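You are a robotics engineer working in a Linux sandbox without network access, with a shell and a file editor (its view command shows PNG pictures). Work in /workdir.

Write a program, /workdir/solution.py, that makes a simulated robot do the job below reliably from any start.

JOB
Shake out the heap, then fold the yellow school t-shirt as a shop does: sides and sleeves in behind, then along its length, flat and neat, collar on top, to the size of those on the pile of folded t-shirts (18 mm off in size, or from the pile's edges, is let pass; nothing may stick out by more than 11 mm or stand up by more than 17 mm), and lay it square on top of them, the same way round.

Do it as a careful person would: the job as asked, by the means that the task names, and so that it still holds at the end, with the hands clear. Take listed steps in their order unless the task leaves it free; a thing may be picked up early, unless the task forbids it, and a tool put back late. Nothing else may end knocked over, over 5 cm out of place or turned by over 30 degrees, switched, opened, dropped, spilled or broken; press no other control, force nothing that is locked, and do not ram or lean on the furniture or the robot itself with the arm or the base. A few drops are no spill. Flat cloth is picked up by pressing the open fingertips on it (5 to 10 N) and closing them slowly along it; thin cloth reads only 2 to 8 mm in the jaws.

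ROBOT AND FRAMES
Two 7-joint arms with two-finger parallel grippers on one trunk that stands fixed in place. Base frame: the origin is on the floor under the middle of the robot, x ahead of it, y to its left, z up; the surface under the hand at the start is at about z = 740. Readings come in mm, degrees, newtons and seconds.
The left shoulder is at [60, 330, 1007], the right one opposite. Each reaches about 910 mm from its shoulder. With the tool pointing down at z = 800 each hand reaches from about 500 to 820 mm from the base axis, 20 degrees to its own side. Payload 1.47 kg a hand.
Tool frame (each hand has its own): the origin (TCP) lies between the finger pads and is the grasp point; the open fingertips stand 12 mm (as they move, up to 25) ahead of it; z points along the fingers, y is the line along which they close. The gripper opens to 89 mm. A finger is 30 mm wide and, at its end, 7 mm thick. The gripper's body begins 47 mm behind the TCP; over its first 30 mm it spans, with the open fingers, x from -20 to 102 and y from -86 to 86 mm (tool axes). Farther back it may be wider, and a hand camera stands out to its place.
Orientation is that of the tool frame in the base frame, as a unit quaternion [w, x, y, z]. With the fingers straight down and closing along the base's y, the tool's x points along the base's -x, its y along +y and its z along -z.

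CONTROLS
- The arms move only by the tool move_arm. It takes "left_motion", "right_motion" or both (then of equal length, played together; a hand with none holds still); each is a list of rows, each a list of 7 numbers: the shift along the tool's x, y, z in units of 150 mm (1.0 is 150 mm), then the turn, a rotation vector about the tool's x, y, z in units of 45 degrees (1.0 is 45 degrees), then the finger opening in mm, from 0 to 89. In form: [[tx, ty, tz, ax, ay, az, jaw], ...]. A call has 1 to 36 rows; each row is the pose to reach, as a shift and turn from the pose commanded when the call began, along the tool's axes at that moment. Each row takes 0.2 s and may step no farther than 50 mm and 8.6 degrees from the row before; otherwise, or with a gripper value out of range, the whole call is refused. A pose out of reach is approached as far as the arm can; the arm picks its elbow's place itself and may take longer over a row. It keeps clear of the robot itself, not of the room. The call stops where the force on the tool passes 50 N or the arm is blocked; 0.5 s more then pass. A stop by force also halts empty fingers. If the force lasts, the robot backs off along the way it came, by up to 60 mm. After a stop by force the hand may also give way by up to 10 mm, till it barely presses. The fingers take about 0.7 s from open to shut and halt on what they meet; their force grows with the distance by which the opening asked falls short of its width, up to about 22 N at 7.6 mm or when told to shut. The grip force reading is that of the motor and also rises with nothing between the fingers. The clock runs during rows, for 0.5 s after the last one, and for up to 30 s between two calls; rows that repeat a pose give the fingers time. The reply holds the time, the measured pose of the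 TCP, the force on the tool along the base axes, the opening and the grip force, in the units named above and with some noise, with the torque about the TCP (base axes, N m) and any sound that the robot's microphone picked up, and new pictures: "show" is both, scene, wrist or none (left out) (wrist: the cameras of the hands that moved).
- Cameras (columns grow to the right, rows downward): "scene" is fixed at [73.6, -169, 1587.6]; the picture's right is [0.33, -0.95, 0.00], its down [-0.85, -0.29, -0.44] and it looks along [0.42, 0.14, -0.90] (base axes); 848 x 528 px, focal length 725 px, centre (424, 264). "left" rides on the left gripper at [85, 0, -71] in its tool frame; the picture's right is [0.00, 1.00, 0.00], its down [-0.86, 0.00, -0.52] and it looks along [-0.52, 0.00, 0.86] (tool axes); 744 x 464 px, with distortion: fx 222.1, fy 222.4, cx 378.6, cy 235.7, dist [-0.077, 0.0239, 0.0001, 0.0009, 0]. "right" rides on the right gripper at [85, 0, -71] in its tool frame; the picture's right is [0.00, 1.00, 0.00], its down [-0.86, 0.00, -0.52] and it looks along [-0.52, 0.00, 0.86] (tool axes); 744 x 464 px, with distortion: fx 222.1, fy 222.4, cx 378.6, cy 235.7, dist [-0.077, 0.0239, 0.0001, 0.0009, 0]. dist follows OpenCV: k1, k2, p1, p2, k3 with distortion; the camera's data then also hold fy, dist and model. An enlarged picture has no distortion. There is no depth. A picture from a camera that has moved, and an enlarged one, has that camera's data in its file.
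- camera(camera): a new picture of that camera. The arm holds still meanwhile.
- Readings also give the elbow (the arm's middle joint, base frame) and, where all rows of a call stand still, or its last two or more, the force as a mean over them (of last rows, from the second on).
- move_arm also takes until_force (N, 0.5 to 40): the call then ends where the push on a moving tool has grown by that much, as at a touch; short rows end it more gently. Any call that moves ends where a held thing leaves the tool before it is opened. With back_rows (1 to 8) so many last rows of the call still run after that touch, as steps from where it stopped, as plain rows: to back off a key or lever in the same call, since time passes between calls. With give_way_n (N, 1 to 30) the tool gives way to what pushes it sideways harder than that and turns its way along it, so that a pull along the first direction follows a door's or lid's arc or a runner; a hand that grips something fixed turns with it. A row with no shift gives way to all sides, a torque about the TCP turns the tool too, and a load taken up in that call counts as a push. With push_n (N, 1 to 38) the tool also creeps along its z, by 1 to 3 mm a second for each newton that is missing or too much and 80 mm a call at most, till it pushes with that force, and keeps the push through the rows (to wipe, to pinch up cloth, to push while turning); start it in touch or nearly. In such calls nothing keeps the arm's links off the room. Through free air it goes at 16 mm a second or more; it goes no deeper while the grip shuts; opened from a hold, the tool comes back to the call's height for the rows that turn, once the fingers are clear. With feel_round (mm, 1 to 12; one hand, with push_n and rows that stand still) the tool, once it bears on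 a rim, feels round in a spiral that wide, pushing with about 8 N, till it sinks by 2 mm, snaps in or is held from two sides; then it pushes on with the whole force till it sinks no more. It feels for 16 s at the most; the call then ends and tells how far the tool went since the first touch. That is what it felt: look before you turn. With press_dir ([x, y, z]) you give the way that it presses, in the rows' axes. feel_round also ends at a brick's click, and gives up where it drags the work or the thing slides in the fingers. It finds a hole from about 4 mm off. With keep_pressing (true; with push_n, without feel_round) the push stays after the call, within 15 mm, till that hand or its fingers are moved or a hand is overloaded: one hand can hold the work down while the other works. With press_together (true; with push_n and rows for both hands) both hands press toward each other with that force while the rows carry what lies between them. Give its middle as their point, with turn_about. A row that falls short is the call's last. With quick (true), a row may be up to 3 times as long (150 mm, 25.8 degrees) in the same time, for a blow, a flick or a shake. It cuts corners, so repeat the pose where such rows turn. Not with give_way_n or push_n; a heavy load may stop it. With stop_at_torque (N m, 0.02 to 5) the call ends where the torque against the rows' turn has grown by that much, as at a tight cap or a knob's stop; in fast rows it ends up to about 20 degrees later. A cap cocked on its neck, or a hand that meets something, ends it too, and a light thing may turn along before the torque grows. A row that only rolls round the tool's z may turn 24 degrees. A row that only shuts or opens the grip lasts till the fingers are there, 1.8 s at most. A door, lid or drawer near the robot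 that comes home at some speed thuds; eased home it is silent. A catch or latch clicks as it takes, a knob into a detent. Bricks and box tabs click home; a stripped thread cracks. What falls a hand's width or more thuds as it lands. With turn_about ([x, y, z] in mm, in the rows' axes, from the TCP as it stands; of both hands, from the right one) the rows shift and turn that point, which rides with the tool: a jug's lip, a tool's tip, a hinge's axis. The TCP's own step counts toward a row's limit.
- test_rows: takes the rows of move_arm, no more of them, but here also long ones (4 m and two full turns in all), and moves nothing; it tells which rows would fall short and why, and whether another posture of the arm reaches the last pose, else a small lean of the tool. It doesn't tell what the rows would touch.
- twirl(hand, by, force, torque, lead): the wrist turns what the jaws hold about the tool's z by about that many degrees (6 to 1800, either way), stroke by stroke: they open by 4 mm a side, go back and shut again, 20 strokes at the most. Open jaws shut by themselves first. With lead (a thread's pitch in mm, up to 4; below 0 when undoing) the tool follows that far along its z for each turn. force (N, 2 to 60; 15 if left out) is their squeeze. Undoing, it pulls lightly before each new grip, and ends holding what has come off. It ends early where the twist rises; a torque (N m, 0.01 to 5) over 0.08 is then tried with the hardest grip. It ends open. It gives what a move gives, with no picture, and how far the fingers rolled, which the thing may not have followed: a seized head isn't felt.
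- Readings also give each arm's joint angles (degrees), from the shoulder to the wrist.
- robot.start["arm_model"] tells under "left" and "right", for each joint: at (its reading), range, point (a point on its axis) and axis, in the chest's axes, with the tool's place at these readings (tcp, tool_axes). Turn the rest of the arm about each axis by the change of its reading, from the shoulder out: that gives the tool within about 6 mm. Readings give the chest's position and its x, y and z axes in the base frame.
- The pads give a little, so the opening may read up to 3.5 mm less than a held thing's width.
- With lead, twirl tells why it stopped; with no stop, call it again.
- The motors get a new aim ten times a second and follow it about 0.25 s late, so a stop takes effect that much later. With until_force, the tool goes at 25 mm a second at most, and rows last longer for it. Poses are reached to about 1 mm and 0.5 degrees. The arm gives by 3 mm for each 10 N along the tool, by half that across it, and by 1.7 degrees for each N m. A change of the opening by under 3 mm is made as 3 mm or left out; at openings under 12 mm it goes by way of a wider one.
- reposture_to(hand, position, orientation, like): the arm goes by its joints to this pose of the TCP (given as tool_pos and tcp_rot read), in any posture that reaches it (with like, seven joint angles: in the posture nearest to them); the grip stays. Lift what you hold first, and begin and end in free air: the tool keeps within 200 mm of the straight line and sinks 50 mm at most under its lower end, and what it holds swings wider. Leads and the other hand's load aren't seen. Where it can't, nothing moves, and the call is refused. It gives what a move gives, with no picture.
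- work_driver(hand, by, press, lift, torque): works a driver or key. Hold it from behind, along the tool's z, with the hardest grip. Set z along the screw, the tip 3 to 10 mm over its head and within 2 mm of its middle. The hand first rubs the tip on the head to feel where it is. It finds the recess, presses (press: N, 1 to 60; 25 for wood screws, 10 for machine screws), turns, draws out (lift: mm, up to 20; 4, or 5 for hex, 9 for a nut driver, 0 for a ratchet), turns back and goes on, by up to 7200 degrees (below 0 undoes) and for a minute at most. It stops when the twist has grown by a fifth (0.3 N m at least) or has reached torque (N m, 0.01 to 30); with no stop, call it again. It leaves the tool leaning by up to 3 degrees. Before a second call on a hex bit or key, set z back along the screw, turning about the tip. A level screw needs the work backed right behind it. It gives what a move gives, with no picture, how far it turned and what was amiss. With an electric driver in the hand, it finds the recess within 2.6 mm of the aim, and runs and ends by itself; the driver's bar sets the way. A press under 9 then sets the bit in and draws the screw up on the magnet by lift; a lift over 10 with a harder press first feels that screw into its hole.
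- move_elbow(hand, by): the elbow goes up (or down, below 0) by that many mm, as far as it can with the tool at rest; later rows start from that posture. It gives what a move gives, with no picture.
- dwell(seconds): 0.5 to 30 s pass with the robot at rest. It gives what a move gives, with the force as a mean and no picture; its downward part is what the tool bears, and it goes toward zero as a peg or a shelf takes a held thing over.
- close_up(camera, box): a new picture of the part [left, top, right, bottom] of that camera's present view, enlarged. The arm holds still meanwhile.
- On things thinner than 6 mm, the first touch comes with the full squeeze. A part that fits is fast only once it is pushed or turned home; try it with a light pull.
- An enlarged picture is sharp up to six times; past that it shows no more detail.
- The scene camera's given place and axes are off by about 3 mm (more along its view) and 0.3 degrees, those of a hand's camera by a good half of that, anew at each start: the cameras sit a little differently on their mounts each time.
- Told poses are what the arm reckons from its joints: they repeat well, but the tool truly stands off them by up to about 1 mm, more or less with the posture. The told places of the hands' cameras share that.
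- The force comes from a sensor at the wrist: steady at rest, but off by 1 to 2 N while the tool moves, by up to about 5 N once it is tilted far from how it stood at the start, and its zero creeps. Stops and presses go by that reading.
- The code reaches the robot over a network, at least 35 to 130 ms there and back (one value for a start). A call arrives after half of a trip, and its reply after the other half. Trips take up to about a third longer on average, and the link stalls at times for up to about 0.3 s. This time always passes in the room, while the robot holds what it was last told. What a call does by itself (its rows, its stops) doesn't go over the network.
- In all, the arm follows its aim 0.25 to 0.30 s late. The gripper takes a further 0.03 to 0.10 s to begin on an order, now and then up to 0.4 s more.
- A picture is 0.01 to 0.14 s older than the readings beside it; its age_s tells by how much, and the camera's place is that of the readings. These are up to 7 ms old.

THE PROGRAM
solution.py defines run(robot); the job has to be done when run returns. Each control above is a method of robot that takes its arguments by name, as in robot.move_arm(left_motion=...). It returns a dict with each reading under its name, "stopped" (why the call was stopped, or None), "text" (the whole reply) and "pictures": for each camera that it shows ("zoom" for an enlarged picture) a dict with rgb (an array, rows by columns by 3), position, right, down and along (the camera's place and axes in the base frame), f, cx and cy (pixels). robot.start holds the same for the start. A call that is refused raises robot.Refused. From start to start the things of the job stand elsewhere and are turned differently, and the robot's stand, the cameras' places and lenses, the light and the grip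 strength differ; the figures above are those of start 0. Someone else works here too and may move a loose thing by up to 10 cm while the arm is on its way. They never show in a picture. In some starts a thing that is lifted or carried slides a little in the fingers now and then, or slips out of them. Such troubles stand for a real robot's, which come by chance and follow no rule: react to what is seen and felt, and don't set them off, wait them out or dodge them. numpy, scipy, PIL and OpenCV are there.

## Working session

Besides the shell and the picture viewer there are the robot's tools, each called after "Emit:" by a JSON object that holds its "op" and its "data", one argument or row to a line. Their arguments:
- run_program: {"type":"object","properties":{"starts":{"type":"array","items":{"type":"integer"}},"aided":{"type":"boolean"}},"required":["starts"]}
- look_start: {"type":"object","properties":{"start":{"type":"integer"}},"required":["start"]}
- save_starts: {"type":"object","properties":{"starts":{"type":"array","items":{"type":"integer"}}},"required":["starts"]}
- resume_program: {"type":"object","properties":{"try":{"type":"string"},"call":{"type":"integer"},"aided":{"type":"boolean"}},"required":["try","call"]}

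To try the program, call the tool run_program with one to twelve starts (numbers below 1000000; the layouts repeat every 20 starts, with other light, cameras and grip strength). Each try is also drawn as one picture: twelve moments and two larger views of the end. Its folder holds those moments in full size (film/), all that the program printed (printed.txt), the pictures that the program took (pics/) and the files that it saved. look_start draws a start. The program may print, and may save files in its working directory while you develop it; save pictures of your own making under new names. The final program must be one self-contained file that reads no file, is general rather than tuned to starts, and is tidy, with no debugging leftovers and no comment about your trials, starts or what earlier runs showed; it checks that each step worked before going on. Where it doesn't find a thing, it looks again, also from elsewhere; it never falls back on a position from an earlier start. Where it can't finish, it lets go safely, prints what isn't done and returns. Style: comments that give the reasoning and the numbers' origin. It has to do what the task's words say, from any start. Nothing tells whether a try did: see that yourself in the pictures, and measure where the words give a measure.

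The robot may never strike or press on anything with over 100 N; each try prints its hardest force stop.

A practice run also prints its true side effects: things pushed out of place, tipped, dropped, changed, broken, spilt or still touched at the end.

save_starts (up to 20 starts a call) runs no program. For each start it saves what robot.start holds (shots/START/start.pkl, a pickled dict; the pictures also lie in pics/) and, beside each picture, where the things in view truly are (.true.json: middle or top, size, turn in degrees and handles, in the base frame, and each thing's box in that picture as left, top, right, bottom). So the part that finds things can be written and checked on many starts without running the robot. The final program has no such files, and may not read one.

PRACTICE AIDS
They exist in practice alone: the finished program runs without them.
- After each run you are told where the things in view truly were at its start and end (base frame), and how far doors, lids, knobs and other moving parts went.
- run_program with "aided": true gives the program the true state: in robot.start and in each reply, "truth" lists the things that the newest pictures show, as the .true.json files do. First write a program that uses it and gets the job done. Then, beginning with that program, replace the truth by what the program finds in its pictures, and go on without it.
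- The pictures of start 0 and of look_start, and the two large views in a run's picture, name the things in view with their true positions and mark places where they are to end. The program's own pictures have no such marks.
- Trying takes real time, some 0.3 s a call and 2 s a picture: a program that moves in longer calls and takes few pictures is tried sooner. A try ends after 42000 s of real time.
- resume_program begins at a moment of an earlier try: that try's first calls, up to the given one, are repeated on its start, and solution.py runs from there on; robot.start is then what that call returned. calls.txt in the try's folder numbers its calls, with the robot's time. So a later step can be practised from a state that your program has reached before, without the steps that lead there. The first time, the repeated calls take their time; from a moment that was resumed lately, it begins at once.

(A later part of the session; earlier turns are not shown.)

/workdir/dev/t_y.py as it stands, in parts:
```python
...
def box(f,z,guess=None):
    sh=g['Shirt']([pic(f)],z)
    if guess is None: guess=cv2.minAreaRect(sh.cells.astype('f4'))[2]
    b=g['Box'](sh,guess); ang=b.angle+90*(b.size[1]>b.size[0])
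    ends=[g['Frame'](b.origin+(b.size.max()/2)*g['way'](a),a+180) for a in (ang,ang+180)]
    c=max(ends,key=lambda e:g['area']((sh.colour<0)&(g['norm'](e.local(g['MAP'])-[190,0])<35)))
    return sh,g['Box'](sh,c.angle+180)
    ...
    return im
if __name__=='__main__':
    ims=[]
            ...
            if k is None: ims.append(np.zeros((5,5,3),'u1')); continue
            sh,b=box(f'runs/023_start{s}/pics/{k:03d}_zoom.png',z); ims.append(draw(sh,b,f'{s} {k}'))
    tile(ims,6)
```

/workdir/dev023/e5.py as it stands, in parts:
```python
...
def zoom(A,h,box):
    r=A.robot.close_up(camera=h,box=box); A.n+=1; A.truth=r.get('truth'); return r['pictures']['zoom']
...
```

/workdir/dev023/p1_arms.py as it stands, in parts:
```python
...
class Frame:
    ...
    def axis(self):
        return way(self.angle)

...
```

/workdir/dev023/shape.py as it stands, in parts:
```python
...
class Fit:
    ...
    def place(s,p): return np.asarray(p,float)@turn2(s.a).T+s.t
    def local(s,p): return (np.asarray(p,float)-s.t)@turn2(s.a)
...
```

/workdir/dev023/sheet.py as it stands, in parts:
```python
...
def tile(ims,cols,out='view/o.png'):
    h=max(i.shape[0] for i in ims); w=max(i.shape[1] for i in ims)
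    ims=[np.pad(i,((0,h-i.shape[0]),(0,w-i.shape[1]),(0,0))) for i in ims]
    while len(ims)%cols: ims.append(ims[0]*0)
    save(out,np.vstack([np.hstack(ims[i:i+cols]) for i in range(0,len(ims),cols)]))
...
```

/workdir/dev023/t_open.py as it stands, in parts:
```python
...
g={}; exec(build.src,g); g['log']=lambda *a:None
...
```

View /workdir/view/o.png

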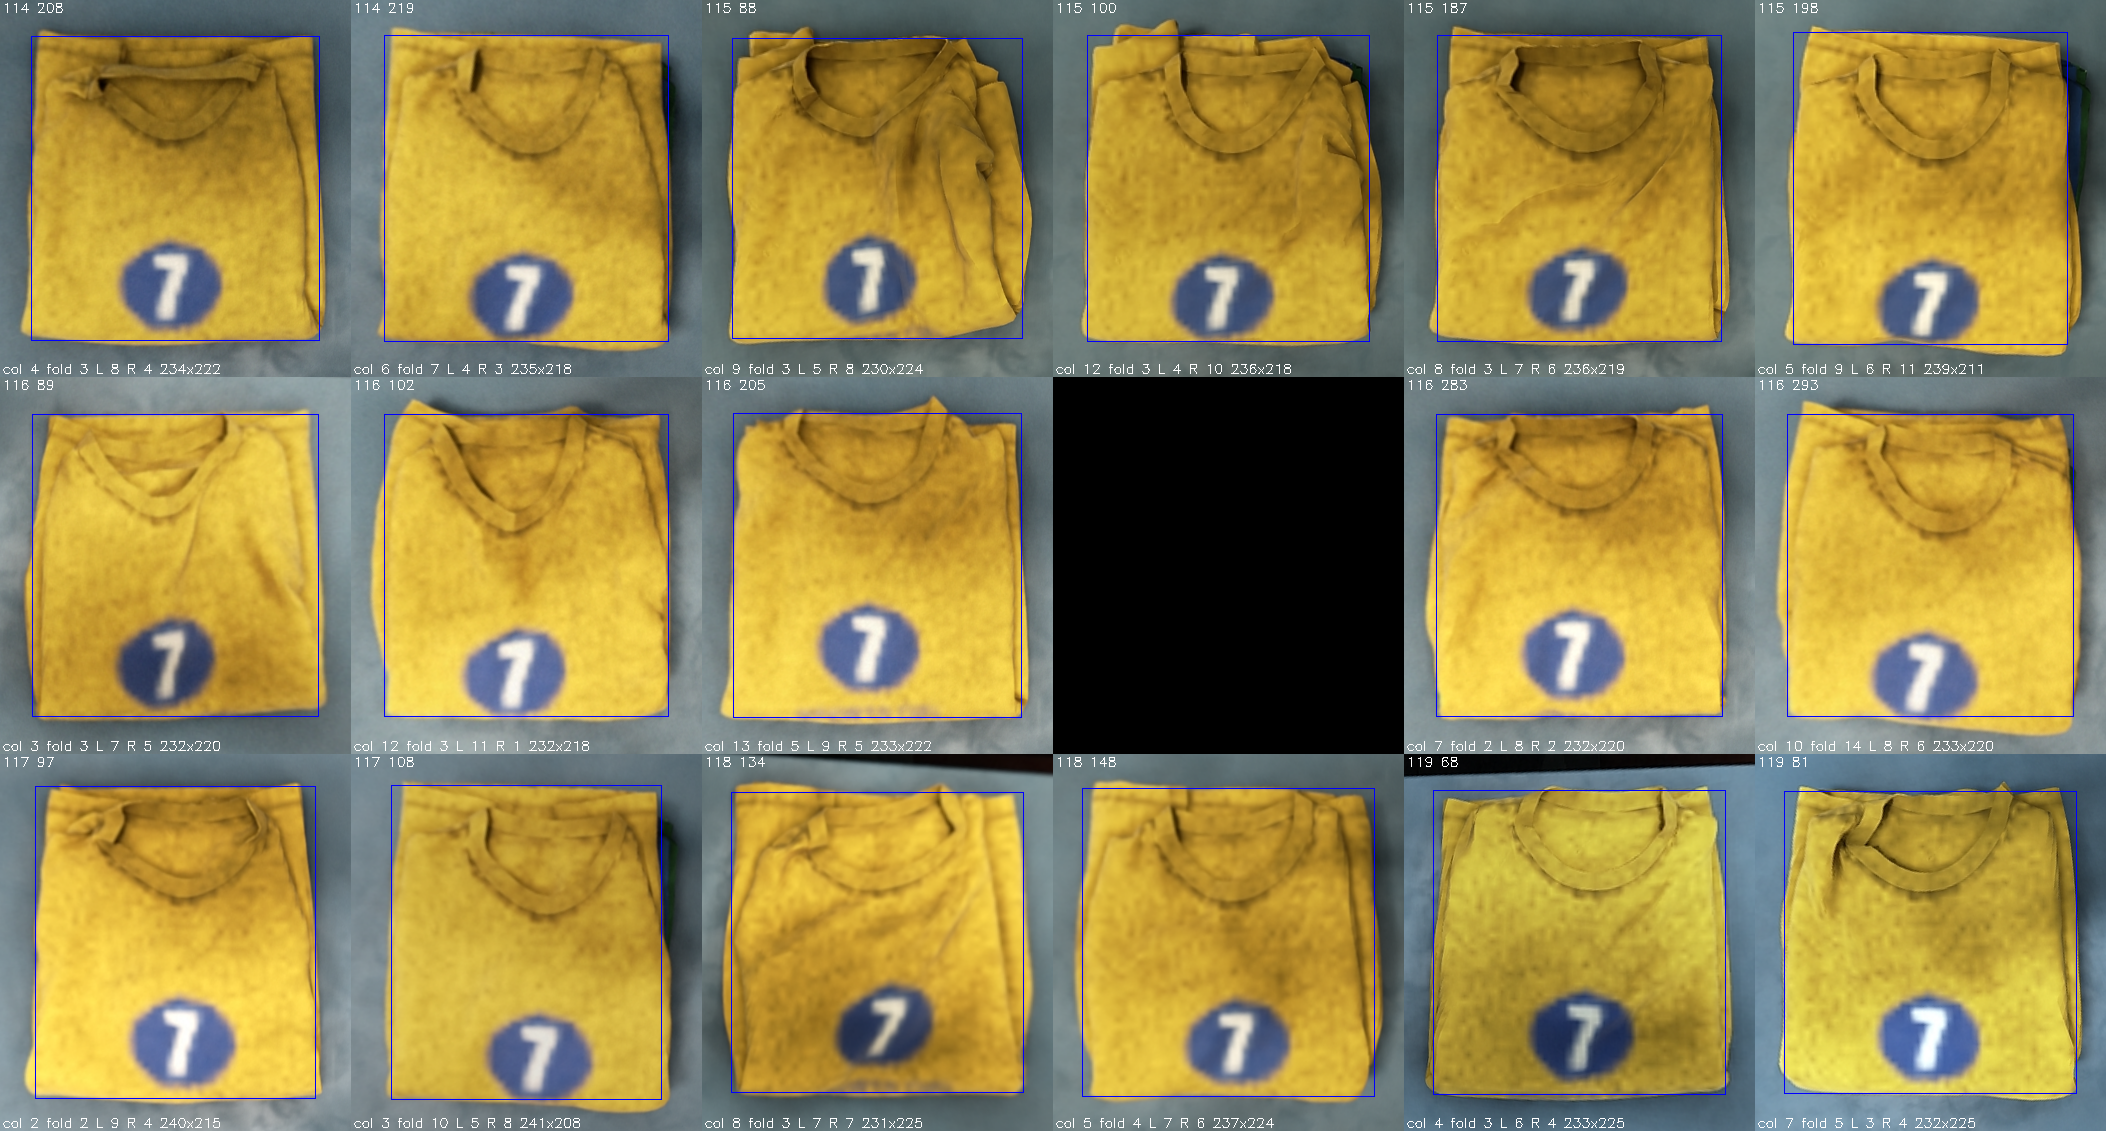

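```bash
cd /workdir; for r in runs/023_start*; do echo $r $(stat -c '%y' $r/pics/000_scene.png | cut -c12-19) $(stat -c '%y' $r/pics/*zoom.png | sort | sed -n '1p;$p' | cut -c12-19) $(stat -c '%y' $r/printed.txt | cut -c12-19) $(tail -1 $r/calls.txt); done; ls -d runs/022*; for r in runs/022*; do ls $r | head -30; grep -c . $r/calls.txt;  grep '#' $r/log.txt | tail -12; done; nproc
```

```text
runs/023_start100 00:00:00 00:00:00 00:00:00 08:57:44 132 298.1 s close_up
runs/023_start101 00:00:00 00:00:00 00:00:00 08:11:14 83 189.3 s close_up
runs/023_start102 00:00:00 00:00:00 00:00:00 07:57:14 64 153.9 s close_up
runs/023_start103 00:00:00 00:00:00 00:00:00 08:51:28 126 287.8 s close_up
runs/023_start108 00:00:00 00:00:00 00:00:00 09:52:30 221 472.6 s close_up
runs/023_start113 00:00:00 00:00:00 00:00:00 09:03:21 163 296.9 s move_arm
runs/023_start114 00:00:00 00:00:00 00:00:00 09:25:57 183 408.3 s close_up
runs/023_start115 00:00:00 00:00:00 00:00:00 09:12:34 164 356.5 s close_up
runs/023_start116 00:00:00 00:00:00 00:00:00 10:08:26 253 561.6 s move_arm
runs/023_start117 00:00:00 00:00:00 00:00:00 08:16:20 86 193.8 s close_up
runs/023_start118 00:00:00 00:00:00 00:00:00 08:53:59 120 274.4 s close_up
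runs/023_start119 00:00:00 00:00:00 00:00:00 07:50:38 63 144.1 s close_up
runs/022_start72
calls.txt
film
film.png
log.txt
pics
printed.txt
solution.py
z_001_sleeves_left.json
z_001_sleeves_left.png
z_002_sleeves_right.json
z_002_sleeves_right.png
z_006_length_left.json
z_006_length_left.png
z_007_length_right.json
z_007_length_right.png
z_009_folded_right.json
z_009_folded_right.png
z_011_pile_right.json
z_011_pile_right.png
z_018_arrived_right.json
z_018_arrived_right.png
z_020_placed_right.json
z_020_placed_right.png
z_022_stereo_right.json
z_022_stereo_right.png
z_026_placed_right.json
z_026_placed_right.png
z_028_stereo_right.json
z_028_stereo_right.png
z_032_placed_right.json
103
  #16 rows 7 t 171.4 dt 2.5 real 80 gap 240 
  #17 rows 31 t 178.4 dt 7.0 real 271 gap 266 
  #19 rows 8 t 181.8 dt 3.4 real 64 gap 511 
  #21 rows 1 t 182.9 dt 1.1 real 3 gap 528 
  #23 rows 11 t 185.9 dt 3.0 real 49 gap 528 
  #24 rows 15 t 189.5 dt 3.6 real 90 gap 528 
  #25 rows 33 t 197.6 dt 8.1 real 182 gap 523 
  #27 rows 1 t 198.7 dt 1.1 real 3 gap 528 
  #29 rows 11 t 201.7 dt 3.0 real 54 gap 528 
  #30 rows 15 t 205.3 dt 3.6 real 106 gap 528 
  #31 rows 33 t 212.8 dt 7.5 real 197 gap 523 
  #33 rows 1 t 214.2 dt 1.4 real 4 gap 528 
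2
```

```bash
cd /workdir; cat > dev/t_z.py <<'E'
import os,sys; os.chdir('/workdir'); sys.path.insert(0,'dev')
from t_y import *
def edges(sh,fr):
    rim,out=fr.local(sh.rim),fr.local(sh.normals+fr.origin)
    res=[]
    for k in (0,1):
        for sg in (-1,1):
            e=rim[sg*out[:,k]>.8]; m=np.median(e[:,k]); e2=e[abs(e[:,k]-m)<16]
            sl=np.degrees(np.polyfit(e2[:,1-k],e2[:,k],1)[0])*(1 if k else -1)
            res.append((sg*(rim[:,k]*sg).max()*sg-sg*m,sl))
    return np.array(res)
for s,k1,k2 in L:
    t=''
    for k,z in ((k1,751),(k2,792)):
        if k is None: continue
        sh,b=box(f'runs/023_start{s}/pics/{k:03d}_zoom.png',z); e=edges(sh,b)
        r=[(edges(sh,g['Frame'](b.origin,b.angle+a))[:,0].max(),a) for a in np.arange(-4,4.1,.5)]
        mar=g['wrap'](4*(cv2.minAreaRect(sh.rim.astype('f4'))[2]-b.angle))/4
        mid=e[:2,1].mean()/2
        t+=f' | {k:3d} bulge {b.bulge:4.1f} fold,col ang {e[0,1]:5.1f} {e[1,1]:5.1f} mean-angle {edges(sh,g["Frame"](b.origin,b.angle+mid))[:,0].max():4.1f} minarea({mar:4.1f}) {edges(sh,g["Frame"](b.origin,b.angle+mar))[:,0].max():4.1f} best {min(r)[0]:4.1f}@{min(r)[1]:4.1f}'
    print(s,t)
E
python dev/t_z.py
```

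```text
100  | 145 bulge  3.5 fold,col ang   0.8   0.7 mean-angle  3.4 minarea( 1.1)  3.2 best  3.3@ 1.0 | 157 bulge  5.7 fold,col ang   0.1  -0.2 mean-angle  5.7 minarea(-0.8)  7.1 best  5.7@ 0.0
101  |  94 bulge  8.8 fold,col ang  -2.5   2.6 mean-angle  8.8 minarea(-1.3)  8.8 best  8.5@-2.0 | 105 bulge 10.2 fold,col ang  -3.6  -0.8 mean-angle  8.5 minarea(-2.6)  8.6 best  8.5@-2.5
102  |  69 bulge  8.9 fold,col ang  -0.2  -1.2 mean-angle  9.5 minarea( 1.2)  7.2 best  7.3@ 1.0 |  82 bulge  7.9 fold,col ang  -1.5  -3.3 mean-angle  5.7 minarea(-1.1)  5.7 best  6.0@-1.0
103  | 144 bulge  8.4 fold,col ang  -0.8  -2.9 mean-angle  6.9 minarea(-1.5)  6.1 best  6.1@-1.5 | 155 bulge  9.7 fold,col ang  -3.7  -4.2 mean-angle 10.7 minarea(-4.1) 13.2 best  9.5@-0.5
108  |  93 bulge  8.4 fold,col ang   0.4   4.8 mean-angle 10.7 minarea( 1.9) 11.8 best  8.4@ 0.0
108  | 177 bulge 13.1 fold,col ang  -3.3  -2.6 mean-angle  9.2 minarea(-4.0) 12.2 best  8.5@-2.0
108  | 245 bulge  5.6 fold,col ang   0.3  -0.5 mean-angle  5.6 minarea(-1.2)  6.2 best  5.4@-0.5 | 255 bulge  8.1 fold,col ang  -2.3  -1.4 mean-angle  7.4 minarea(-1.8)  6.3 best  6.6@-2.0
113  | 103 bulge  9.8 fold,col ang  -0.5  -5.1 mean-angle  7.6 minarea(-1.0)  8.3 best  7.4@-1.5 | 114 bulge 11.3 fold,col ang  -2.6  -5.4 mean-angle  7.8 minarea(-2.8)  6.6 best  5.7@-4.0
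114  | 117 bulge  8.6 fold,col ang  -0.8  -2.4 mean-angle  7.3 minarea(-0.6)  7.9 best  4.7@-2.0 | 128 bulge  6.0 fold,col ang  -1.0  -1.0 mean-angle  5.3 minarea(-1.3)  4.4 best  4.4@-2.0
114  | 208 bulge  7.9 fold,col ang  -0.2  -0.6 mean-angle  7.6 minarea(-1.0)  6.3 best  6.0@-1.5 | 219 bulge  7.0 fold,col ang  -2.4  -2.5 mean-angle  4.5 minarea(-2.4)  4.9 best  3.9@-1.5
115  |  88 bulge  9.2 fold,col ang   3.3  -2.2 mean-angle  9.6 minarea( 1.5) 10.4 best  7.4@-1.5 | 100 bulge 11.7 fold,col ang  -0.7  -2.4 mean-angle 11.3 minarea(-1.4) 10.7 best  8.4@-4.0
115  | 187 bulge  7.8 fold,col ang  -0.5  -2.0 mean-angle  6.8 minarea(-2.4)  8.4 best  6.9@-1.0 | 198 bulge 11.0 fold,col ang  -3.0  -3.1 mean-angle 13.8 minarea(-2.7) 15.9 best 10.7@ 0.5
116  |  89 bulge  6.6 fold,col ang   2.9   1.4 mean-angle  7.2 minarea( 1.1)  7.1 best  5.7@ 3.0 | 102 bulge 11.6 fold,col ang  -0.3  -1.9 mean-angle 10.9 minarea(-1.1) 10.8 best  9.1@-4.0
116  | 205 bulge 12.6 fold,col ang  -0.4  -0.5 mean-angle 12.8 minarea( 0.7) 12.0 best 11.6@ 1.5
116  | 283 bulge  7.5 fold,col ang   0.7   2.5 mean-angle  7.5 minarea( 1.2)  7.2 best  6.4@ 4.0 | 293 bulge 13.5 fold,col ang  -4.9  -2.9 mean-angle  8.2 minarea(-3.1)  6.8 best  6.7@-2.5
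117  |  97 bulge  8.7 fold,col ang  -0.5   0.8 mean-angle  8.8 minarea( 0.6)  9.7 best  7.3@-1.0 | 108 bulge 10.0 fold,col ang  -3.6  -2.0 mean-angle  9.8 minarea(-2.6) 11.3 best  8.8@-0.5
118  | 134 bulge  8.5 fold,col ang   0.6  -2.7 mean-angle  7.5 minarea(-1.4)  6.3 best  6.3@-1.5 | 148 bulge  6.8 fold,col ang  -0.5  -2.7 mean-angle  7.0 minarea(-0.5)  7.0 best  6.7@-1.5
119  |  68 bulge  6.3 fold,col ang   0.9   2.8 mean-angle  7.5 minarea(-0.3)  5.7 best  4.6@-1.0 |  81 bulge  7.1 fold,col ang  -2.0   0.3 mean-angle  7.6 minarea(-0.3)  7.4 best  6.5@ 0.5
```

```bash
cd /workdir; cat > dev/t_w.py <<'E'
import os,sys; os.chdir('/workdir'); sys.path.insert(0,'dev')
from t_y import *
from t_z0 import edges
xs=np.array([-100,-80,-60,-40,-20,0,20,40,60,80,100]); ys=np.array([-90,-70,-50,-25,0,25,50,70,90])
def prof(f,z):
    sh,b=box(f,z); e=edges(sh,b); fr=g['Frame'](b.origin,b.angle+e[:2,1].mean()/2); r=fr.local(sh.rim)
    Lp=[r[abs(r[:,0]-x)<4,1].max() for x in xs]; Rp=[-r[abs(r[:,0]-x)<4,1].min() for x in xs]
    C=[r[abs(r[:,1]-y)<4,0].max() for y in ys]; F=[-r[abs(r[:,1]-y)<4,0].min() for y in ys]
    bm=(sh.colour<0)&sh.mask; bd=fr.local(g['MAP'][bm]); 
    return np.r_[Lp,Rp,C,F,np.percentile(bd[:,0],99.5),bd[:,1].mean()], abs(g['wrap'](b.angle))<90
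if __name__=='__main__':
  for name,idx,z in (('folded',1,751),('placed',2,792)):
    P=[];D=[]
    for t in L:
        if t[idx] is None or (t[0],t[1])==(108,93): continue
        p,d=prof(f'runs/023_start{t[0]}/pics/{t[idx]:03d}_zoom.png',z); P.append(p); D.append(prof(f'runs/023_start{t[0]}/pics/{t[1]:03d}_zoom.png',751)[1])
    P=np.array(P); D=np.array(D); print(name,len(P),D.astype(int))
    for lab,a,b in (('L',0,11),('R',11,22),('col',22,31),('fold',31,40),('badge',40,42)):
        print(' ',lab,P[:,a:b].mean(0),'sd',P[:,a:b].std(0))
    for d in (1,0): print('  dir',d,'L',P[D==d,:11].mean(0),'R',P[D==d,11:22].mean(0),'\n      col',P[D==d,22:31].mean(0),'fold',P[D==d,31:40].mean(0),P[D==d,40:].mean(0))
    print(' badge top to end',(np.median(P[:,22:31],axis=1)-P[:,40]).round())
E
sed -n '1,12p' dev/t_z.py > dev/t_z0.py; python dev/t_w.py; for r in runs/021_start*; do grep -h WIDTHS $r/log.txt; done
```

```text
WIDTHS [(110, 101), (111, 100), (108, 105), (106, 106), (107, 107), (108, 108), (107, 108), (106, 105), (102, 100)]
WIDTHS [(96, 98), (106, 102), (111, 102), (117, 101), (121, 103), (120, 104), (120, 108), (116, 108), (109, 105)]
WIDTHS [(97, 99), (100, 100), (101, 97), (104, 98), (105, 99), (106, 102), (109, 107), (106, 108), (103, 107)]
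WIDTHS [(95, 105), (99, 107), (104, 105), (108, 102), (109, 105), (109, 107), (110, 108), (108, 108), (104, 108)]
WIDTHS [(119, 95), (121, 95), (120, 94), (120, 100), (121, 98), (119, 105), (113, 106), (110, 108), (111, 108)]
WIDTHS [(94, 99), (102, 100), (107, 99), (112, 98), (113, 101), (112, 102), (113, 105), (110, 107), (104, 108)]
WIDTHS [(96, 102), (102, 98), (104, 104), (109, 111), (109, 115), (108, 115), (106, 112), (106, 108), (105, 105)]
WIDTHS [(96, 90), (106, 98), (110, 96), (114, 92), (114, 92), (110, 97), (105, 103), (99, 103), (95, 101)]
WIDTHS [(70, 102), (79, 99), (88, 98), (95, 99), (100, 100), (105, 103), (104, 106), (101, 109), (97, 110)]
WIDTHS [(104, 103), (103, 108), (102, 111), (102, 114), (107, 116), (110, 115), (111, 116), (105, 113), (100, 108)]Traceback (most recent call last):
  File "/workdir/dev/t_w.py", line 3, in <module>
    from t_z0 import edges
  File "/workdir/dev/t_z0.py", line 12
    for s,k1,k2 in L:
                     ^
IndentationError: expected an indented block after 'for' statement on line 12
```

```bash
cd /workdir; sed -n '1,11p' dev/t_z.py > dev/t_z0.py; python dev/t_w.py
```

```text
folded 17 [0 0 0 1 1 0 0 1 1 1 1 0 1 1 1 0 0]
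  L [113.  112.  112.2 112.4 112.7 112.1 110.9 109.2 108.  106.4 104.7] sd [4.3 2.7 2.7 3.1 3.2 2.9 2.7 2.5 2.6 3.3 3.7]
  R [111.4 112.6 113.5 114.2 113.4 112.1 110.6 108.8 107.1 104.7 101.3] sd [3.8 3.3 2.9 2.9 3.3 2.9 2.9 2.7 3.4 4.  6.4]
  col [115.2 115.7 118.1 117.1 116.2 116.8 118.  117.  118.8] sd [6.6 3.2 3.6 2.5 2.8 2.6 3.2 3.7 4.6]
  fold [115.1 116.3 116.4 117.3 113.8 116.9 117.  117.2 115.6] sd [ 3.8  2.8  2.7  2.9 15.7  3.7  2.5  1.8  2. ]
  badge [64.7  6.3] sd [53.5 25.2]
  dir 1 L [115.  112.5 111.6 111.7 112.4 111.7 110.9 109.1 107.6 106.3 104.6] R [112.2 113.7 113.7 113.7 112.6 111.  109.6 108.1 106.3 103.5  98.7] 
      col [115.2 116.1 118.3 117.7 117.  117.4 119.6 117.9 119.8] fold [114.9 116.6 117.1 118.3 119.  117.4 117.2 117.  115.4] [80.7 -2.7]
  dir 0 L [110.8 111.5 112.9 113.2 113.  112.7 110.9 109.4 108.4 106.4 104.7] R [110.5 111.5 113.2 114.7 114.4 113.4 111.7 109.6 108.1 106.1 104.2] 
      col [115.1 115.2 117.8 116.4 115.4 116.  116.2 115.9 117.6] fold [115.3 116.  115.6 116.2 107.9 116.3 116.7 117.3 115.8] [46.7 16.5]
 badge top to end [ -1.  -2. 135.  19.  18.  -2. 158.  51.  18.  47.  27. 160.  56.  50.
  45. 109.  -2.]Traceback (most recent call last):
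  File "/workdir/dev/t_w.py", line 16, in <module>
    p,d=prof(f'runs/023_start{t[0]}/pics/{t[idx]:03d}_zoom.png',z); P.append(p); D.append(prof(f'runs/023_start{t[0]}/pics/{t[1]:03d}_zoom.png',751)[1])
        ~~~~^^^^^^^^^^^^^^^^^^^^^^^^^^^^^^^^^^^^^^^^^^^^^^^^^^^^^^
  File "/workdir/dev/t_w.py", line 10, in prof
    return np.r_[Lp,Rp,C,F,np.percentile(bd[:,0],99.5),bd[:,1].mean()], abs(g['wrap'](b.angle))<90
                           ~~~~~~~~~~~~~^^^^^^^^^^^^^^
    return _quantile_unchecked(
        a, q, axis, out, overwrite_input, method, keepdims, weights)
    return _ureduce(a,
                    func=_quantile_ureduce_func,
    ...<5 lines>...
                    overwrite_input=overwrite_input,
                    method=method)
    r = func(a, **kwargs)
    result = _quantile(arr,
                       quantiles=q,
    ...<2 lines>...
                       out=out,
                       weights=wgt)
    slices_having_nans = np.isnan(arr[-1, ...])
                                  ~~~^^^^^^^^^
IndexError: index -1 is out of bounds for axis 0 with size 0
```

```bash
cd /workdir; python - <<'E'
s=open('dev/t_w.py').read()
s=s.replace("bm=(sh.colour<0)&sh.mask; bd","bm=g['opened']((sh.colour<0)&(g['norm'](fr.local(g['MAP'])-[-62,0])<50),3); bd")
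s=s.replace("P[:,a:b].mean(0),'sd'","np.median(P[:,a:b],axis=0),'sd'")
open('dev/t_w.py','w').write(s)
E
python dev/t_w.py
```

```text
folded 17 [0 0 0 1 1 0 0 1 1 1 1 0 1 1 1 0 0]
  L [113.  112.2 111.5 111.8 112.9 112.3 111.  109.2 108.  107.9 104.9] sd [4.3 2.7 2.7 3.1 3.2 2.9 2.7 2.5 2.6 3.3 3.7]
  R [111.9 112.4 114.4 115.1 112.8 111.4 110.3 108.6 107.2 105.4 103.3] sd [3.8 3.3 2.9 2.9 3.3 2.9 2.9 2.7 3.4 4.  6.4]
  col [116.4 115.9 117.5 116.7 116.7 116.3 117.9 116.5 119.1] sd [6.6 3.2 3.6 2.5 2.8 2.6 3.2 3.7 4.6]
  fold [115.  116.4 116.5 117.  117.1 116.5 117.1 117.9 115.8] sd [ 3.8  2.8  2.7  2.9 15.7  3.7  2.5  1.8  2. ]
  badge [-41.    3.2] sd [6.3 4.2]
  dir 1 L [115.  112.5 111.6 111.7 112.4 111.7 110.9 109.1 107.6 106.3 104.6] R [112.2 113.7 113.7 113.7 112.6 111.  109.6 108.1 106.3 103.5  98.7] 
      col [115.2 116.1 118.3 117.7 117.  117.4 119.6 117.9 119.8] fold [114.9 116.6 117.1 118.3 119.  117.4 117.2 117.  115.4] [-41.9   2.7]
  dir 0 L [110.8 111.5 112.9 113.2 113.  112.7 110.9 109.4 108.4 106.4 104.7] R [110.5 111.5 113.2 114.7 114.4 113.4 111.7 109.6 108.1 106.1 104.2] 
      col [115.1 115.2 117.8 116.4 115.4 116.  116.2 115.9 117.6] fold [115.3 116.  115.6 116.2 107.9 116.3 116.7 117.3 115.8] [-41.2   0.9]
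 badge top to end [155. 177. 151. 169. 147. 149. 159. 165. 162. 157. 168. 161. 149. 153.
 165. 150. 157.]
placed 15 [0 0 0 1 0 0 1 1 1 1 0 1 1 0 0]
  L [106.7 107.5 109.5 111.6 112.  110.4 111.5 110.5 108.6 107.6 105.8] sd [2.8 3.  2.8 3.2 3.5 3.9 4.  3.6 3.3 3.5 3.6]
  R [111.2 114.2 115.1 114.6 115.1 111.4 111.1 108.6 106.4 103.7 100.1] sd [3.2 2.8 3.  2.9 3.  3.2 3.7 3.4 3.8 3.8 4.9]
  col [116.7 116.1 118.1 119.8 118.4 116.8 118.7 119.9 122.2] sd [6.  2.3 1.9 2.2 2.3 3.3 3.5 2.6 2.9]
  fold [120.7 121.6 121.1 117.7  61.5 117.7 118.6 119.7 119.1] sd [ 3.9  3.6  3.7 19.5 32.3 22.3  2.7  2.3  2.8]
  badge [-52.6   0.9] sd [7.2 3.6]
  dir 1 L [107.2 107.2 109.2 111.3 111.7 111.  110.7 109.8 108.5 106.8 105.1] R [112.2 115.2 115.8 115.4 115.4 113.4 111.  107.9 106.  103.6  96.8] 
      col [114.3 117.3 118.5 119.5 119.4 119.2 121.3 120.3 122. ] fold [124.  124.6 124.  112.7  61.7 104.6 120.5 120.3 120.2] [-55.3  -0.2]
  dir 0 L [107.  108.3 110.9 112.3 113.4 113.2 112.8 110.9 109.8 107.1 105. ] R [109.7 112.7 113.8 113.8 113.  112.1 110.8 108.8 106.9 105.1 101.8] 
      col [115.8 115.6 118.9 119.4 117.3 115.5 117.7 118.6 122.6] fold [119.4 120.5 119.4 111.6 101.5 110.3 117.8 118.1 117.2] [-46.9   0.1]
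 badge top to end [159. 182. 160. 180. 152. 169. 173. 171. 172. 177. 168. 172. 178. 166.
 159.]
```

```bash
cd /workdir; cat dev/res.py; for r in runs/021_start* ; do echo $r; grep -h 'RESULT' $r/log.txt | tail -1; grep -h 'SNAP stereo' $r/log.txt | tail -1; done; cat runs/023_start119/../023_start119/printed.txt; ls runs/023_start119
```

```text
"""res.py RUN [starts]: strip, folded, placed for each start"""
import sys; sys.path.insert(0,'/workdir/dev')
from v import *
n=int(sys.argv[1]); starts=[r.split('start')[1] for r in runs(n)] if len(sys.argv)<3 or sys.argv[2]=='all' else sys.argv[2].split(',')
what=sys.argv[3].split(',') if len(sys.argv)>3 else ['sleeves','folded','placed']; sc=float(sys.argv[4]) if len(sys.argv)>4 else 1.6; cols=int(sys.argv[5]) if len(sys.argv)>5 else 6
ims=[]
for s in starts:
    L=open(f'runs/{n:03d}_start{s}/log.txt').read(); B=[[float(x) for x in m] for m in re.findall(r'BLUE \[(.*?), (.*?), .*?\] (.*)',L)]
    for w in what:
        fs=shots(n,s,w)
        if not fs: ims.append(np.zeros((5,5,3),'u1')); continue
        if w in('sleeves','hems'): ims.append(draw(fs[-1],sc*1.5,(220,760,-230,310)))
        elif w=='folded':
            m=[float(x) for x in re.findall(r'SNAP folded.*mid \[(.*?), (.*?),',L)[-1]]; ims.append(draw(fs[-1],sc,(m[0]-180,m[0]+180,m[1]-180,m[1]+180),755))
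        else:
            b=B[-1]; box=(b[0]-180,b[0]+180,b[1]-180,b[1]+180); im=draw(fs[-1],sc,box,795); a=np.radians(b[2]); R=np.array([[np.cos(a),np.sin(a)],[-np.sin(a),np.cos(a)]])
            P=np.array([[122,107.5],[122,-107.5],[-122,-107.5],[-122,107.5]])@R+b[:2]
            cv2.polylines(im,[np.c_[(box[3]-P[:,1])/sc,(box[1]-P[:,0])/sc].round().astype('i4')],True,(255,0,0),1); ims.append(im)
tile(ims,cols)
runs/021_start84
RESULT off [2.5, -6.9] turn -4.3 size [235.5, 218.9] bulge 3.9 edges 11.7 extent [-123.5, -119.5] [129.9, 109.6] pile [243.9, 215.6]
SNAP stereo n 100 own [[484.0, -399.0, 791.0], [492.0, -471.0, 787.0], [357.0, -438.0, 786.0], [385.0, -485.0, 793.0]] neck [482.0, -442.0, 793.0] open 0.3 top 818.0 mid [370.0, -456.0, 791.0] corners [[481.0, -336.0, 791.0], [250.0, -373.0, 800.0], [289.0, -580.0, 799.0], [514.0, -525.0, 786.0]]
runs/021_start85
RESULT off [1.1, 6.3] turn 0.5 size [241.0, 222.2] bulge 8.7 edges 11.8 extent [-125.2, -109.2] [129.4, 120.2] pile [244.9, 216.8]
SNAP stereo n 88 own [[490.0, -347.0, 785.0], [513.0, -428.0, 792.0], [358.0, -376.0, 791.0], [359.0, -418.0, 786.0]] neck [504.0, -390.0, 789.0] open 0.3 top 816.0 mid [379.0, -405.0, 792.0] corners [[500.0, -279.0, 792.0], [263.0, -315.0, 786.0], [300.0, -528.0, 794.0], [533.0, -478.0, 783.0]]
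runs/021_start86
RESULT off [3.4, -0.8] turn 0.4 size [231.8, 220.9] bulge 6.4 edges 10.1 extent [-118.3, -117.0] [124.8, 113.8] pile [241.6, 213.8]
SNAP stereo n 108 own [[591.0, -357.0, 789.0], [634.0, -419.0, 790.0], [490.0, -398.0, 796.0], [520.0, -460.0, 786.0]] neck [614.0, -382.0, 788.0] open 0.3 top 813.0 mid [510.0, -431.0, 791.0] corners [[579.0, -281.0, 784.0], [378.0, -378.0, 786.0], [459.0, -571.0, 787.0], [667.0, -464.0, 780.0]]
runs/021_start87
RESULT off [3.4, -9.2] turn -2.5 size [233.5, 222.8] bulge 7.1 edges 14.0 extent [-123.2, -122.2] [128.7, 109.2] pile [245.4, 216.5]
SNAP stereo n 74 own [[614.0, -440.0, 787.0], [627.0, -517.0, 788.0], [510.0, -440.0, 791.0], [531.0, -516.0, 786.0]] neck [637.0, -475.0, 786.0] open 0.3 top 814.0 mid [512.0, -475.0, 792.0] corners [[630.0, -366.0, 784.0], [410.0, -370.0, 788.0], [411.0, -586.0, 792.0], [639.0, -564.0, 784.0]]
runs/021_start88
runs/021_start89
RESULT off [0.1, -3.2] turn -2.3 size [235.3, 226.6] bulge 6.4 edges 10.8 extent [-123.4, -118.5] [127.8, 115.2] pile [244.9, 215.5]
SNAP stereo n 101 own [[535.0, -491.0, 791.0], [501.0, -572.0, 793.0], [440.0, -455.0, 787.0], [370.0, -434.0, 787.0]] neck [535.0, -503.0, 793.0] open 0.3 top 813.0 mid [419.0, -466.0, 792.0] corners [[370.0, -327.0, 794.0], [280.0, -520.0, 792.0], [481.0, -618.0, 780.0], [587.0, -437.0, 785.0]]
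runs/021_start90
RESULT off [-3.4, 1.3] turn -1.6 size [236.5, 225.0] bulge 7.7 edges 8.7 extent [-131.3, -113.8] [125.4, 117.0] pile [245.2, 216.6]
SNAP stereo n 94 own [[524.0, -531.0, 789.0], [491.0, -601.0, 790.0], [402.0, -490.0, 792.0], [379.0, -545.0, 786.0]] neck [517.0, -555.0, 790.0] open 0.3 top 810.0 mid [396.0, -527.0, 791.0] corners [[327.0, -401.0, 786.0], [270.0, -611.0, 789.0], [490.0, -657.0, 782.0], [551.0, -461.0, 791.0]]
runs/021_start91
RESULT off [9.4, 2.7] turn -0.6 size [231.1, 221.4] bulge 10.8 edges 15.3 extent [-112.4, -115.7] [136.5, 118.5] pile [242.9, 215.1]
SNAP stereo n 107 own [[535.0, -408.0, 796.0], [545.0, -470.0, 793.0], [398.0, -429.0, 797.0], [358.0, -448.0, 794.0]] neck [537.0, -443.0, 800.0] open 0.3 top 814.0 mid [414.0, -447.0, 792.0] corners [[549.0, -336.0, 783.0], [309.0, -344.0, 784.0], [323.0, -556.0, 790.0], [558.0, -527.0, 782.0]]
runs/021_start92
RESULT off [-3.2, 9.3] turn 1.2 size [242.6, 216.0] bulge 9.8 edges 13.6 extent [-130.5, -105.3] [125.9, 121.3] pile [243.9, 215.5]
SNAP stereo n 109 own [[508.0, -388.0, 788.0], [502.0, -462.0, 787.0], [372.0, -414.0, 797.0], [365.0, -470.0, 793.0]] neck [505.0, -415.0, 792.0] open 0.3 top 816.0 mid [391.0, -445.0, 792.0] corners [[512.0, -316.0, 792.0], [271.0, -365.0, 794.0], [318.0, -575.0, 798.0], [545.0, -507.0, 785.0]]
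runs/021_start93
RESULT off [0.8, 12.8] turn 4.7 size [238.6, 219.6] bulge 9.2 edges 17.4 extent [-119.5, -111.0] [123.9, 124.9] pile [242.9, 215.0]
SNAP stereo n 112 own [[486.0, -314.0, 791.0], [522.0, -384.0, 793.0], [361.0, -456.0, 787.0], [357.0, -434.0, 788.0]] neck [504.0, -362.0, 788.0] open 0.3 top 815.0 mid [400.0, -418.0, 792.0] corners [[465.0, -259.0, 773.0], [269.0, -385.0, 780.0], [373.0, -564.0, 789.0], [570.0, -432.0, 785.0]]
runs/021_start94
RESULT off [7.9, -13.6] turn -6.6 size [226.8, 226.3] bulge 9.3 edges 23.6 extent [-122.8, -131.5] [135.2, 114.4] pile [244.0, 215.7]
SNAP stereo n 80 own [[617.0, -385.0, 789.0], [626.0, -462.0, 791.0], [488.0, -428.0, 786.0], [512.0, -479.0, 790.0]] neck [619.0, -415.0, 789.0] open 0.3 top 811.0 mid [506.0, -443.0, 791.0] corners [[604.0, -318.0, 774.0], [380.0, -358.0, 799.0], [432.0, -577.0, 794.0], [645.0, -497.0, 781.0]]
runs/021_start95
On the pile of 244 by 216 mm: 232 by 225, off its edges by 11, sticks out by 7, stands up by 11.
Done: the shirt lies folded on the pile.
calls.txt
film
film.png
pics
printed.txt
solution.py
```

```bash
cd /workdir; cat > dev/t_u.py <<'E'
import os,sys; os.chdir('/workdir'); sys.path.insert(0,'dev')
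from t_z0 import *
R=[]
for s,k1,k2 in L:
    if k2 is None: continue
    ks=[int(os.path.basename(f)[:3]) for f in sorted(glob.glob(f'runs/023_start{s}/pics/*zoom.png'))]
    kp=max(k for k in ks if k1<k<k1+6)
    pile=g['Pile'](pic(f'runs/023_start{s}/pics/{kp:03d}_zoom.png'))
    sh0,b0=box(f'runs/023_start{s}/pics/{k1:03d}_zoom.png',751)
    sh,b=box(f'runs/023_start{s}/pics/{k2:03d}_zoom.png',792); e=edges(sh,b); rim=pile.local(sh.rim)
    d=int(abs(g['wrap'](b0.angle))<90)
    r=np.r_[d,pile.local(b.origin),g['wrap'](b.angle-pile.angle)+e[:2,1].mean()/2,-rim.min(0)-pile.outline/2,rim.max(0)-pile.outline/2,b.size,g['wrap'](pile.angle),pile.origin]
    R.append(r); print(s,k2,r)
R=np.array(R)
for d in (0,1): print(d,R[R[:,0]==d].mean(0),'\n  ',R[R[:,0]==d].std(0))
E
python dev/t_u.py; for r in runs/021_start*; do echo $(grep -h 'BOX' $r/log.txt | tail -6 | cut -c1-40 | tr '\n' ' '); done
```

```text
100 157 [   0.     4.9   -3.4   -3.7   -2.7    8.6   11.2    6.1  233.7  222.2
   31.7  505.7 -484.4]
101 105 [   0.     4.    -2.4   -3.5    4.7   11.    14.5    6.4  237.1  219.
   18.4  399.9 -463.9]
102 82 [   0.     5.    -9.5   -3.8   -2.4   12.2   11.7   -5.   234.7  217.
   -6.1  402.7 -442.9]
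103 155 [   1.    -6.5    8.6    3.1   10.8    5.1   -6.2   11.2  242.9  215.6
    2.5  472.6 -436.2]
108 255 [   0.     8.2   -6.    -5.1   -4.7    6.3   12.2    1.7  227.8  209.8
   19.7  458.1 -429.5]
113 114 [   0.    -5.1    8.5    0.8    4.9   -0.1    0.5   12.8  241.5  216.9
   30.7  421.9 -423.3]
114 128 [   1.     2.6   -7.6   -4.1    4.1   19.7   13.2    2.7  238.8  226.8
   20.7  499.6 -430.6]
114 219 [   1.   -10.6    3.7    3.    12.7    6.9  -11.7    9.4  234.9  218.
   20.7  499.8 -430.7]
115 100 [   1.     0.2   -0.4   -0.4   -1.5   11.2    7.3    4.4  235.6  217.7
   -4.1  420.7 -436. ]
115 198 [   1.    -6.7   10.     3.8   12.7    6.    -6.8   13.5  239.3  211.2
   -4.8  421.  -436.5]
116 102 [   0.     2.8   -2.7   -1.3   -5.9    5.1    8.4    9.3  231.7  217.9
  -26.6  454.  -465.4]
116 293 [   1.     2.4    4.4    1.     1.     6.7    1.1   14.1  232.7  220.
  -26.8  451.5 -465.4]
117 108 [   1.    -5.1    3.7    3.1    9.     6.2   -4.2    2.7  241.   207.6
    6.1  485.5 -433.9]
118 148 [   0.     2.4   -4.5   -1.3   -1.9   14.     4.     6.1  237.4  224.
   -1.2  373.  -535.9]
119 81 [   0.     4.8    1.6   -1.3   -4.5    6.3    4.8   10.9  231.8  224.5
  -17.6  426.8 -439. ]
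0 [   0.     3.4   -2.3   -2.4   -1.6    7.9    8.4    6.   234.5  218.9
    6.1  430.3 -460.5] 
   [ 0.   3.6  5.   1.8  3.9  4.2  4.5  5.2  3.9  4.5 20.7 38.9 34.3]
1 [   1.    -3.4    3.2    1.3    7.     8.8   -1.1    8.3  237.9  216.7
    2.   464.4 -438.5] 
   [ 0.   4.7  5.4  2.6  5.4  4.8  8.1  4.6  3.4  5.7 15.2 31.5 11.2]
BOX [375.3, -454.2] 13.5 size [226.6, 20 BOX [512.4, 37.3] 0.7 size [470.2, 210.0 BOX [648.1, 38.8] 4.9 size [231.1, 219.8 BOX [375.4, -453.4] 13.9 size [225.9, 20 BOX [375.4, -453.4] 13.9 size [225.9, 20 BOX [381.9, -456.8] 9.6 size [235.5, 218
BOX [391.5, -411.5] 11.3 size [227.9, 20 BOX [481.9, 47.3] -179.1 size [485.4, 21 BOX [357.8, 41.9] -177.9 size [241.8, 22 BOX [391.0, -411.6] 10.8 size [226.9, 20 BOX [391.0, -411.6] 10.8 size [226.9, 20 BOX [393.5, -402.7] 11.3 size [241.0, 22
BOX [510.0, -429.9] 27.4 size [222.8, 20 BOX [475.5, 49.9] 179.0 size [468.9, 203 BOX [352.0, 50.8] -178.4 size [224.7, 22 BOX [511.4, -429.2] 27.3 size [223.6, 20 BOX [511.4, -429.2] 27.3 size [223.6, 20 BOX [516.6, -425.2] 27.6 size [231.8, 22
BOX [513.5, -467.8] 7.0 size [226.9, 203 BOX [492.0, 50.3] -179.6 size [478.2, 21 BOX [362.2, 42.8] -179.5 size [234.2, 22 BOX [514.2, -467.7] 7.0 size [227.4, 203 BOX [514.2, -467.7] 7.0 size [227.4, 203 BOX [521.5, -474.1] 4.5 size [233.5, 222
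BOX [452.9, -433.8] 19.6 size [224.8, 20 BOX [452.9, -433.8] 19.6 size [224.8, 20
BOX [426.1, -469.3] -23.9 size [227.1, 2 BOX [453.3, 54.1] -177.4 size [469.9, 21 BOX [324.7, 43.7] -176.4 size [226.3, 22 BOX [426.1, -469.0] 64.5 size [201.8, 22 BOX [425.8, -469.4] -23.9 size [226.9, 2 BOX [428.1, -471.8] -26.2 size [235.3, 2
BOX [405.4, -531.9] -11.1 size [228.1, 2 BOX [475.6, 51.7] -178.1 size [476.3, 20 BOX [342.0, 47.0] -175.7 size [239.5, 22 BOX [405.0, -530.2] 76.8 size [203.2, 22 BOX [405.1, -530.6] -11.8 size [227.2, 2 BOX [405.4, -527.4] -13.4 size [236.5, 2
BOX [420.2, -450.8] 5.7 size [225.2, 201 BOX [479.6, 49.8] -179.1 size [478.0, 21 BOX [358.3, 48.1] -178.4 size [235.9, 22 BOX [419.6, -450.4] 5.8 size [224.9, 202 BOX [419.6, -450.4] 5.8 size [224.9, 202 BOX [431.5, -444.5] 5.3 size [231.1, 221
BOX [407.9, -450.0] 12.3 size [226.3, 20 BOX [462.9, 50.0] -178.4 size [480.3, 20 BOX [332.4, 44.1] -176.3 size [240.2, 21 BOX [407.7, -450.5] 12.3 size [225.9, 20 BOX [407.7, -450.5] 12.3 size [225.9, 20 BOX [405.1, -439.5] 13.5 size [242.6, 21
BOX [422.3, -428.9] 29.8 size [224.8, 20 BOX [472.2, 31.9] 179.6 size [470.7, 198 BOX [346.1, 34.9] -177.0 size [229.2, 22 BOX [421.2, -428.4] 30.4 size [224.9, 20 BOX [421.2, -428.4] 30.4 size [224.9, 20 BOX [417.0, -413.7] 35.1 size [238.6, 21
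BOX [498.0, -433.4] 20.6 size [225.3, 20 BOX [493.5, 33.2] 1.0 size [471.8, 213.5 BOX [622.5, 38.8] 2.0 size [232.5, 221.4 BOX [498.5, -433.0] 20.9 size [226.0, 20 BOX [498.5, -433.0] 20.9 size [226.0, 20 BOX [512.9, -440.0] 14.3 size [226.8, 22
BOX [421.3, -436.2] 83.6 size [203.4, 22 BOX [421.3, -437.0] -4.9 size [226.8, 20
```

```bash
cd /workdir; cat > dev/t_c.py <<'E'
import os,sys; os.chdir('/workdir'); sys.path.insert(0,'dev')
from t_z0 import *
ims=[];R=[]
for s,k1,k2 in L:
    ks=[int(os.path.basename(f)[:3]) for f in sorted(glob.glob(f'runs/023_start{s}/pics/*zoom.png'))]
    ka,kb=[k for k in ks if k<k1][-2:]
    st=g['Shirt']([pic(f'runs/023_start{s}/pics/{k:03d}_zoom.png') for k in (ka,kb)])
    sh=g['Shirt']([pic(f'runs/023_start{s}/pics/{k1:03d}_zoom.png')],751)
    strip=g['Box'](st,0 if sh.centre[0]>st.centre[0] else 180)
    c=strip.local(st.cells); hem=strip.size[0]/2; collar=np.percentile(c[abs(c[:,1])<75,0],.15); crease=(collar+hem+12)/2
    sho=c[abs(c[:,0]-collar-55)<15,1]; gx=[c[abs(c[:,1]-a)<4,0].min()+24-collar for a in (sho.min()+19,sho.max()-19)]
    b=g['Box'](sh,strip.angle); o=strip.local(b.origin)
    bm=g['opened']((sh.colour<0)&(g['norm'](b.local(g['MAP'])-[-62,0])<50),3); bt=np.percentile(strip.local(g['MAP'][bm])[:,0],99.5)
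    r=np.r_[strip.axis[0],hem-collar,gx,np.ptp(sho),o[0]-b.size[0]/2-crease,o[0]+b.size[0]/2-hem,bt+165-hem,g['wrap'](b.angle-strip.angle),o[1]]; R.append(r)
    print(s,k1,'dir %2.0f len %.0f grips %.0f %.0f span %.0f | fold-crease %.0f hem moved %.0f collar-hem0 %.0f turn %.1f y %.0f'%tuple(r))
    sc=.85; P=strip.place(np.moveaxis(np.indices((int(520*sc),int(270*sc))),0,-1)/sc-[260,135])
    im=[g['sample'](p,p['rgb'],744,P).astype('u1') for p in st.pictures]; h=im[0].shape[1]//2
    a,b_=(im[1],im[0]) if strip.axis[0]>0 else (im[0],im[1])
    im=np.ascontiguousarray(np.hstack([a[:,:h],b_[:,h:]])); cv2.putText(im,f'{s} {k1} {r[7]-r[6]:.0f}',(2,12),0,.45,(255,255,255)); ims.append(im)
R=np.array(R); print(R.mean(0),R.std(0)); print(np.corrcoef(np.c_[R,R[:,7]-R[:,6]].T)[-1].round(2))
tile(ims,9)
E
python dev/t_c.py
```

```text
100 145 dir -1 len 479 grips 36 36 span 208 | fold-crease 16 hem moved 9 collar-hem0 20 turn 1.2 y 0
101 94 dir -1 len 483 grips 26 35 span 181 | fold-crease 4 hem moved 8 collar-hem0 -4 turn -1.2 y -1
102 69 dir -1 len 472 grips 31 41 span 203 | fold-crease 6 hem moved 5 collar-hem0 20 turn -0.8 y 4
103 144 dir  1 len 486 grips 43 37 span 194 | fold-crease 6 hem moved 8 collar-hem0 4 turn 0.1 y -4
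108 93 dir -1 len 476 grips 33 39 span 201 | fold-crease 7 hem moved 4 collar-hem0 16 turn 2.1 y -1
108 177 dir  1 len 475 grips 20 45 span 192 | fold-crease 18 hem moved 14 collar-hem0 32 turn 2.2 y -1
108 245 dir -1 len 472 grips 28 30 span 170 | fold-crease 14 hem moved 9 collar-hem0 25 turn -1.5 y -1
113 103 dir -1 len 484 grips 39 39 span 202 | fold-crease 9 hem moved 8 collar-hem0 15 turn 4.6 y 0
114 117 dir  1 len 478 grips 39 42 span 222 | fold-crease 0 hem moved 4 collar-hem0 6 turn -0.4 y -0
114 208 dir  1 len 481 grips 32 41 span 204 | fold-crease 4 hem moved 3 collar-hem0 7 turn 0.2 y -4
115 88 dir  1 len 474 grips 33 46 span 204 | fold-crease 8 hem moved 7 collar-hem0 17 turn -2.1 y -3
115 187 dir  1 len 485 grips 33 45 span 207 | fold-crease 7 hem moved 6 collar-hem0 4 turn 4.3 y -3
116 89 dir -1 len 484 grips 41 37 span 193 | fold-crease 12 hem moved 8 collar-hem0 13 turn -1.3 y 5
116 205 dir  1 len 481 grips 37 31 span 206 | fold-crease 16 hem moved 15 collar-hem0 30 turn 1.5 y -1
116 283 dir  1 len 482 grips 41 33 span 203 | fold-crease 13 hem moved 10 collar-hem0 22 turn 1.9 y 0
117 97 dir  1 len 482 grips 28 39 span 196 | fold-crease 1 hem moved 6 collar-hem0 6 turn 0.6 y 1
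118 134 dir -1 len 481 grips 22 41 span 188 | fold-crease 10 hem moved 6 collar-hem0 21 turn 2.4 y -1
119 68 dir -1 len 480 grips 37 32 span 193 | fold-crease 5 hem moved 4 collar-hem0 12 turn -0.8 y 1
[  0.  479.7  33.4  38.2 198.1   8.7   7.5  14.8   0.7  -0.5] [ 1.   4.3  6.4  4.8 11.2  5.   3.1  9.4  1.9  2.2]
[-0.1 -0.7 -0.2 -0.1 -0.   0.7  0.4  0.9  0.1  0.2  1. ]
```

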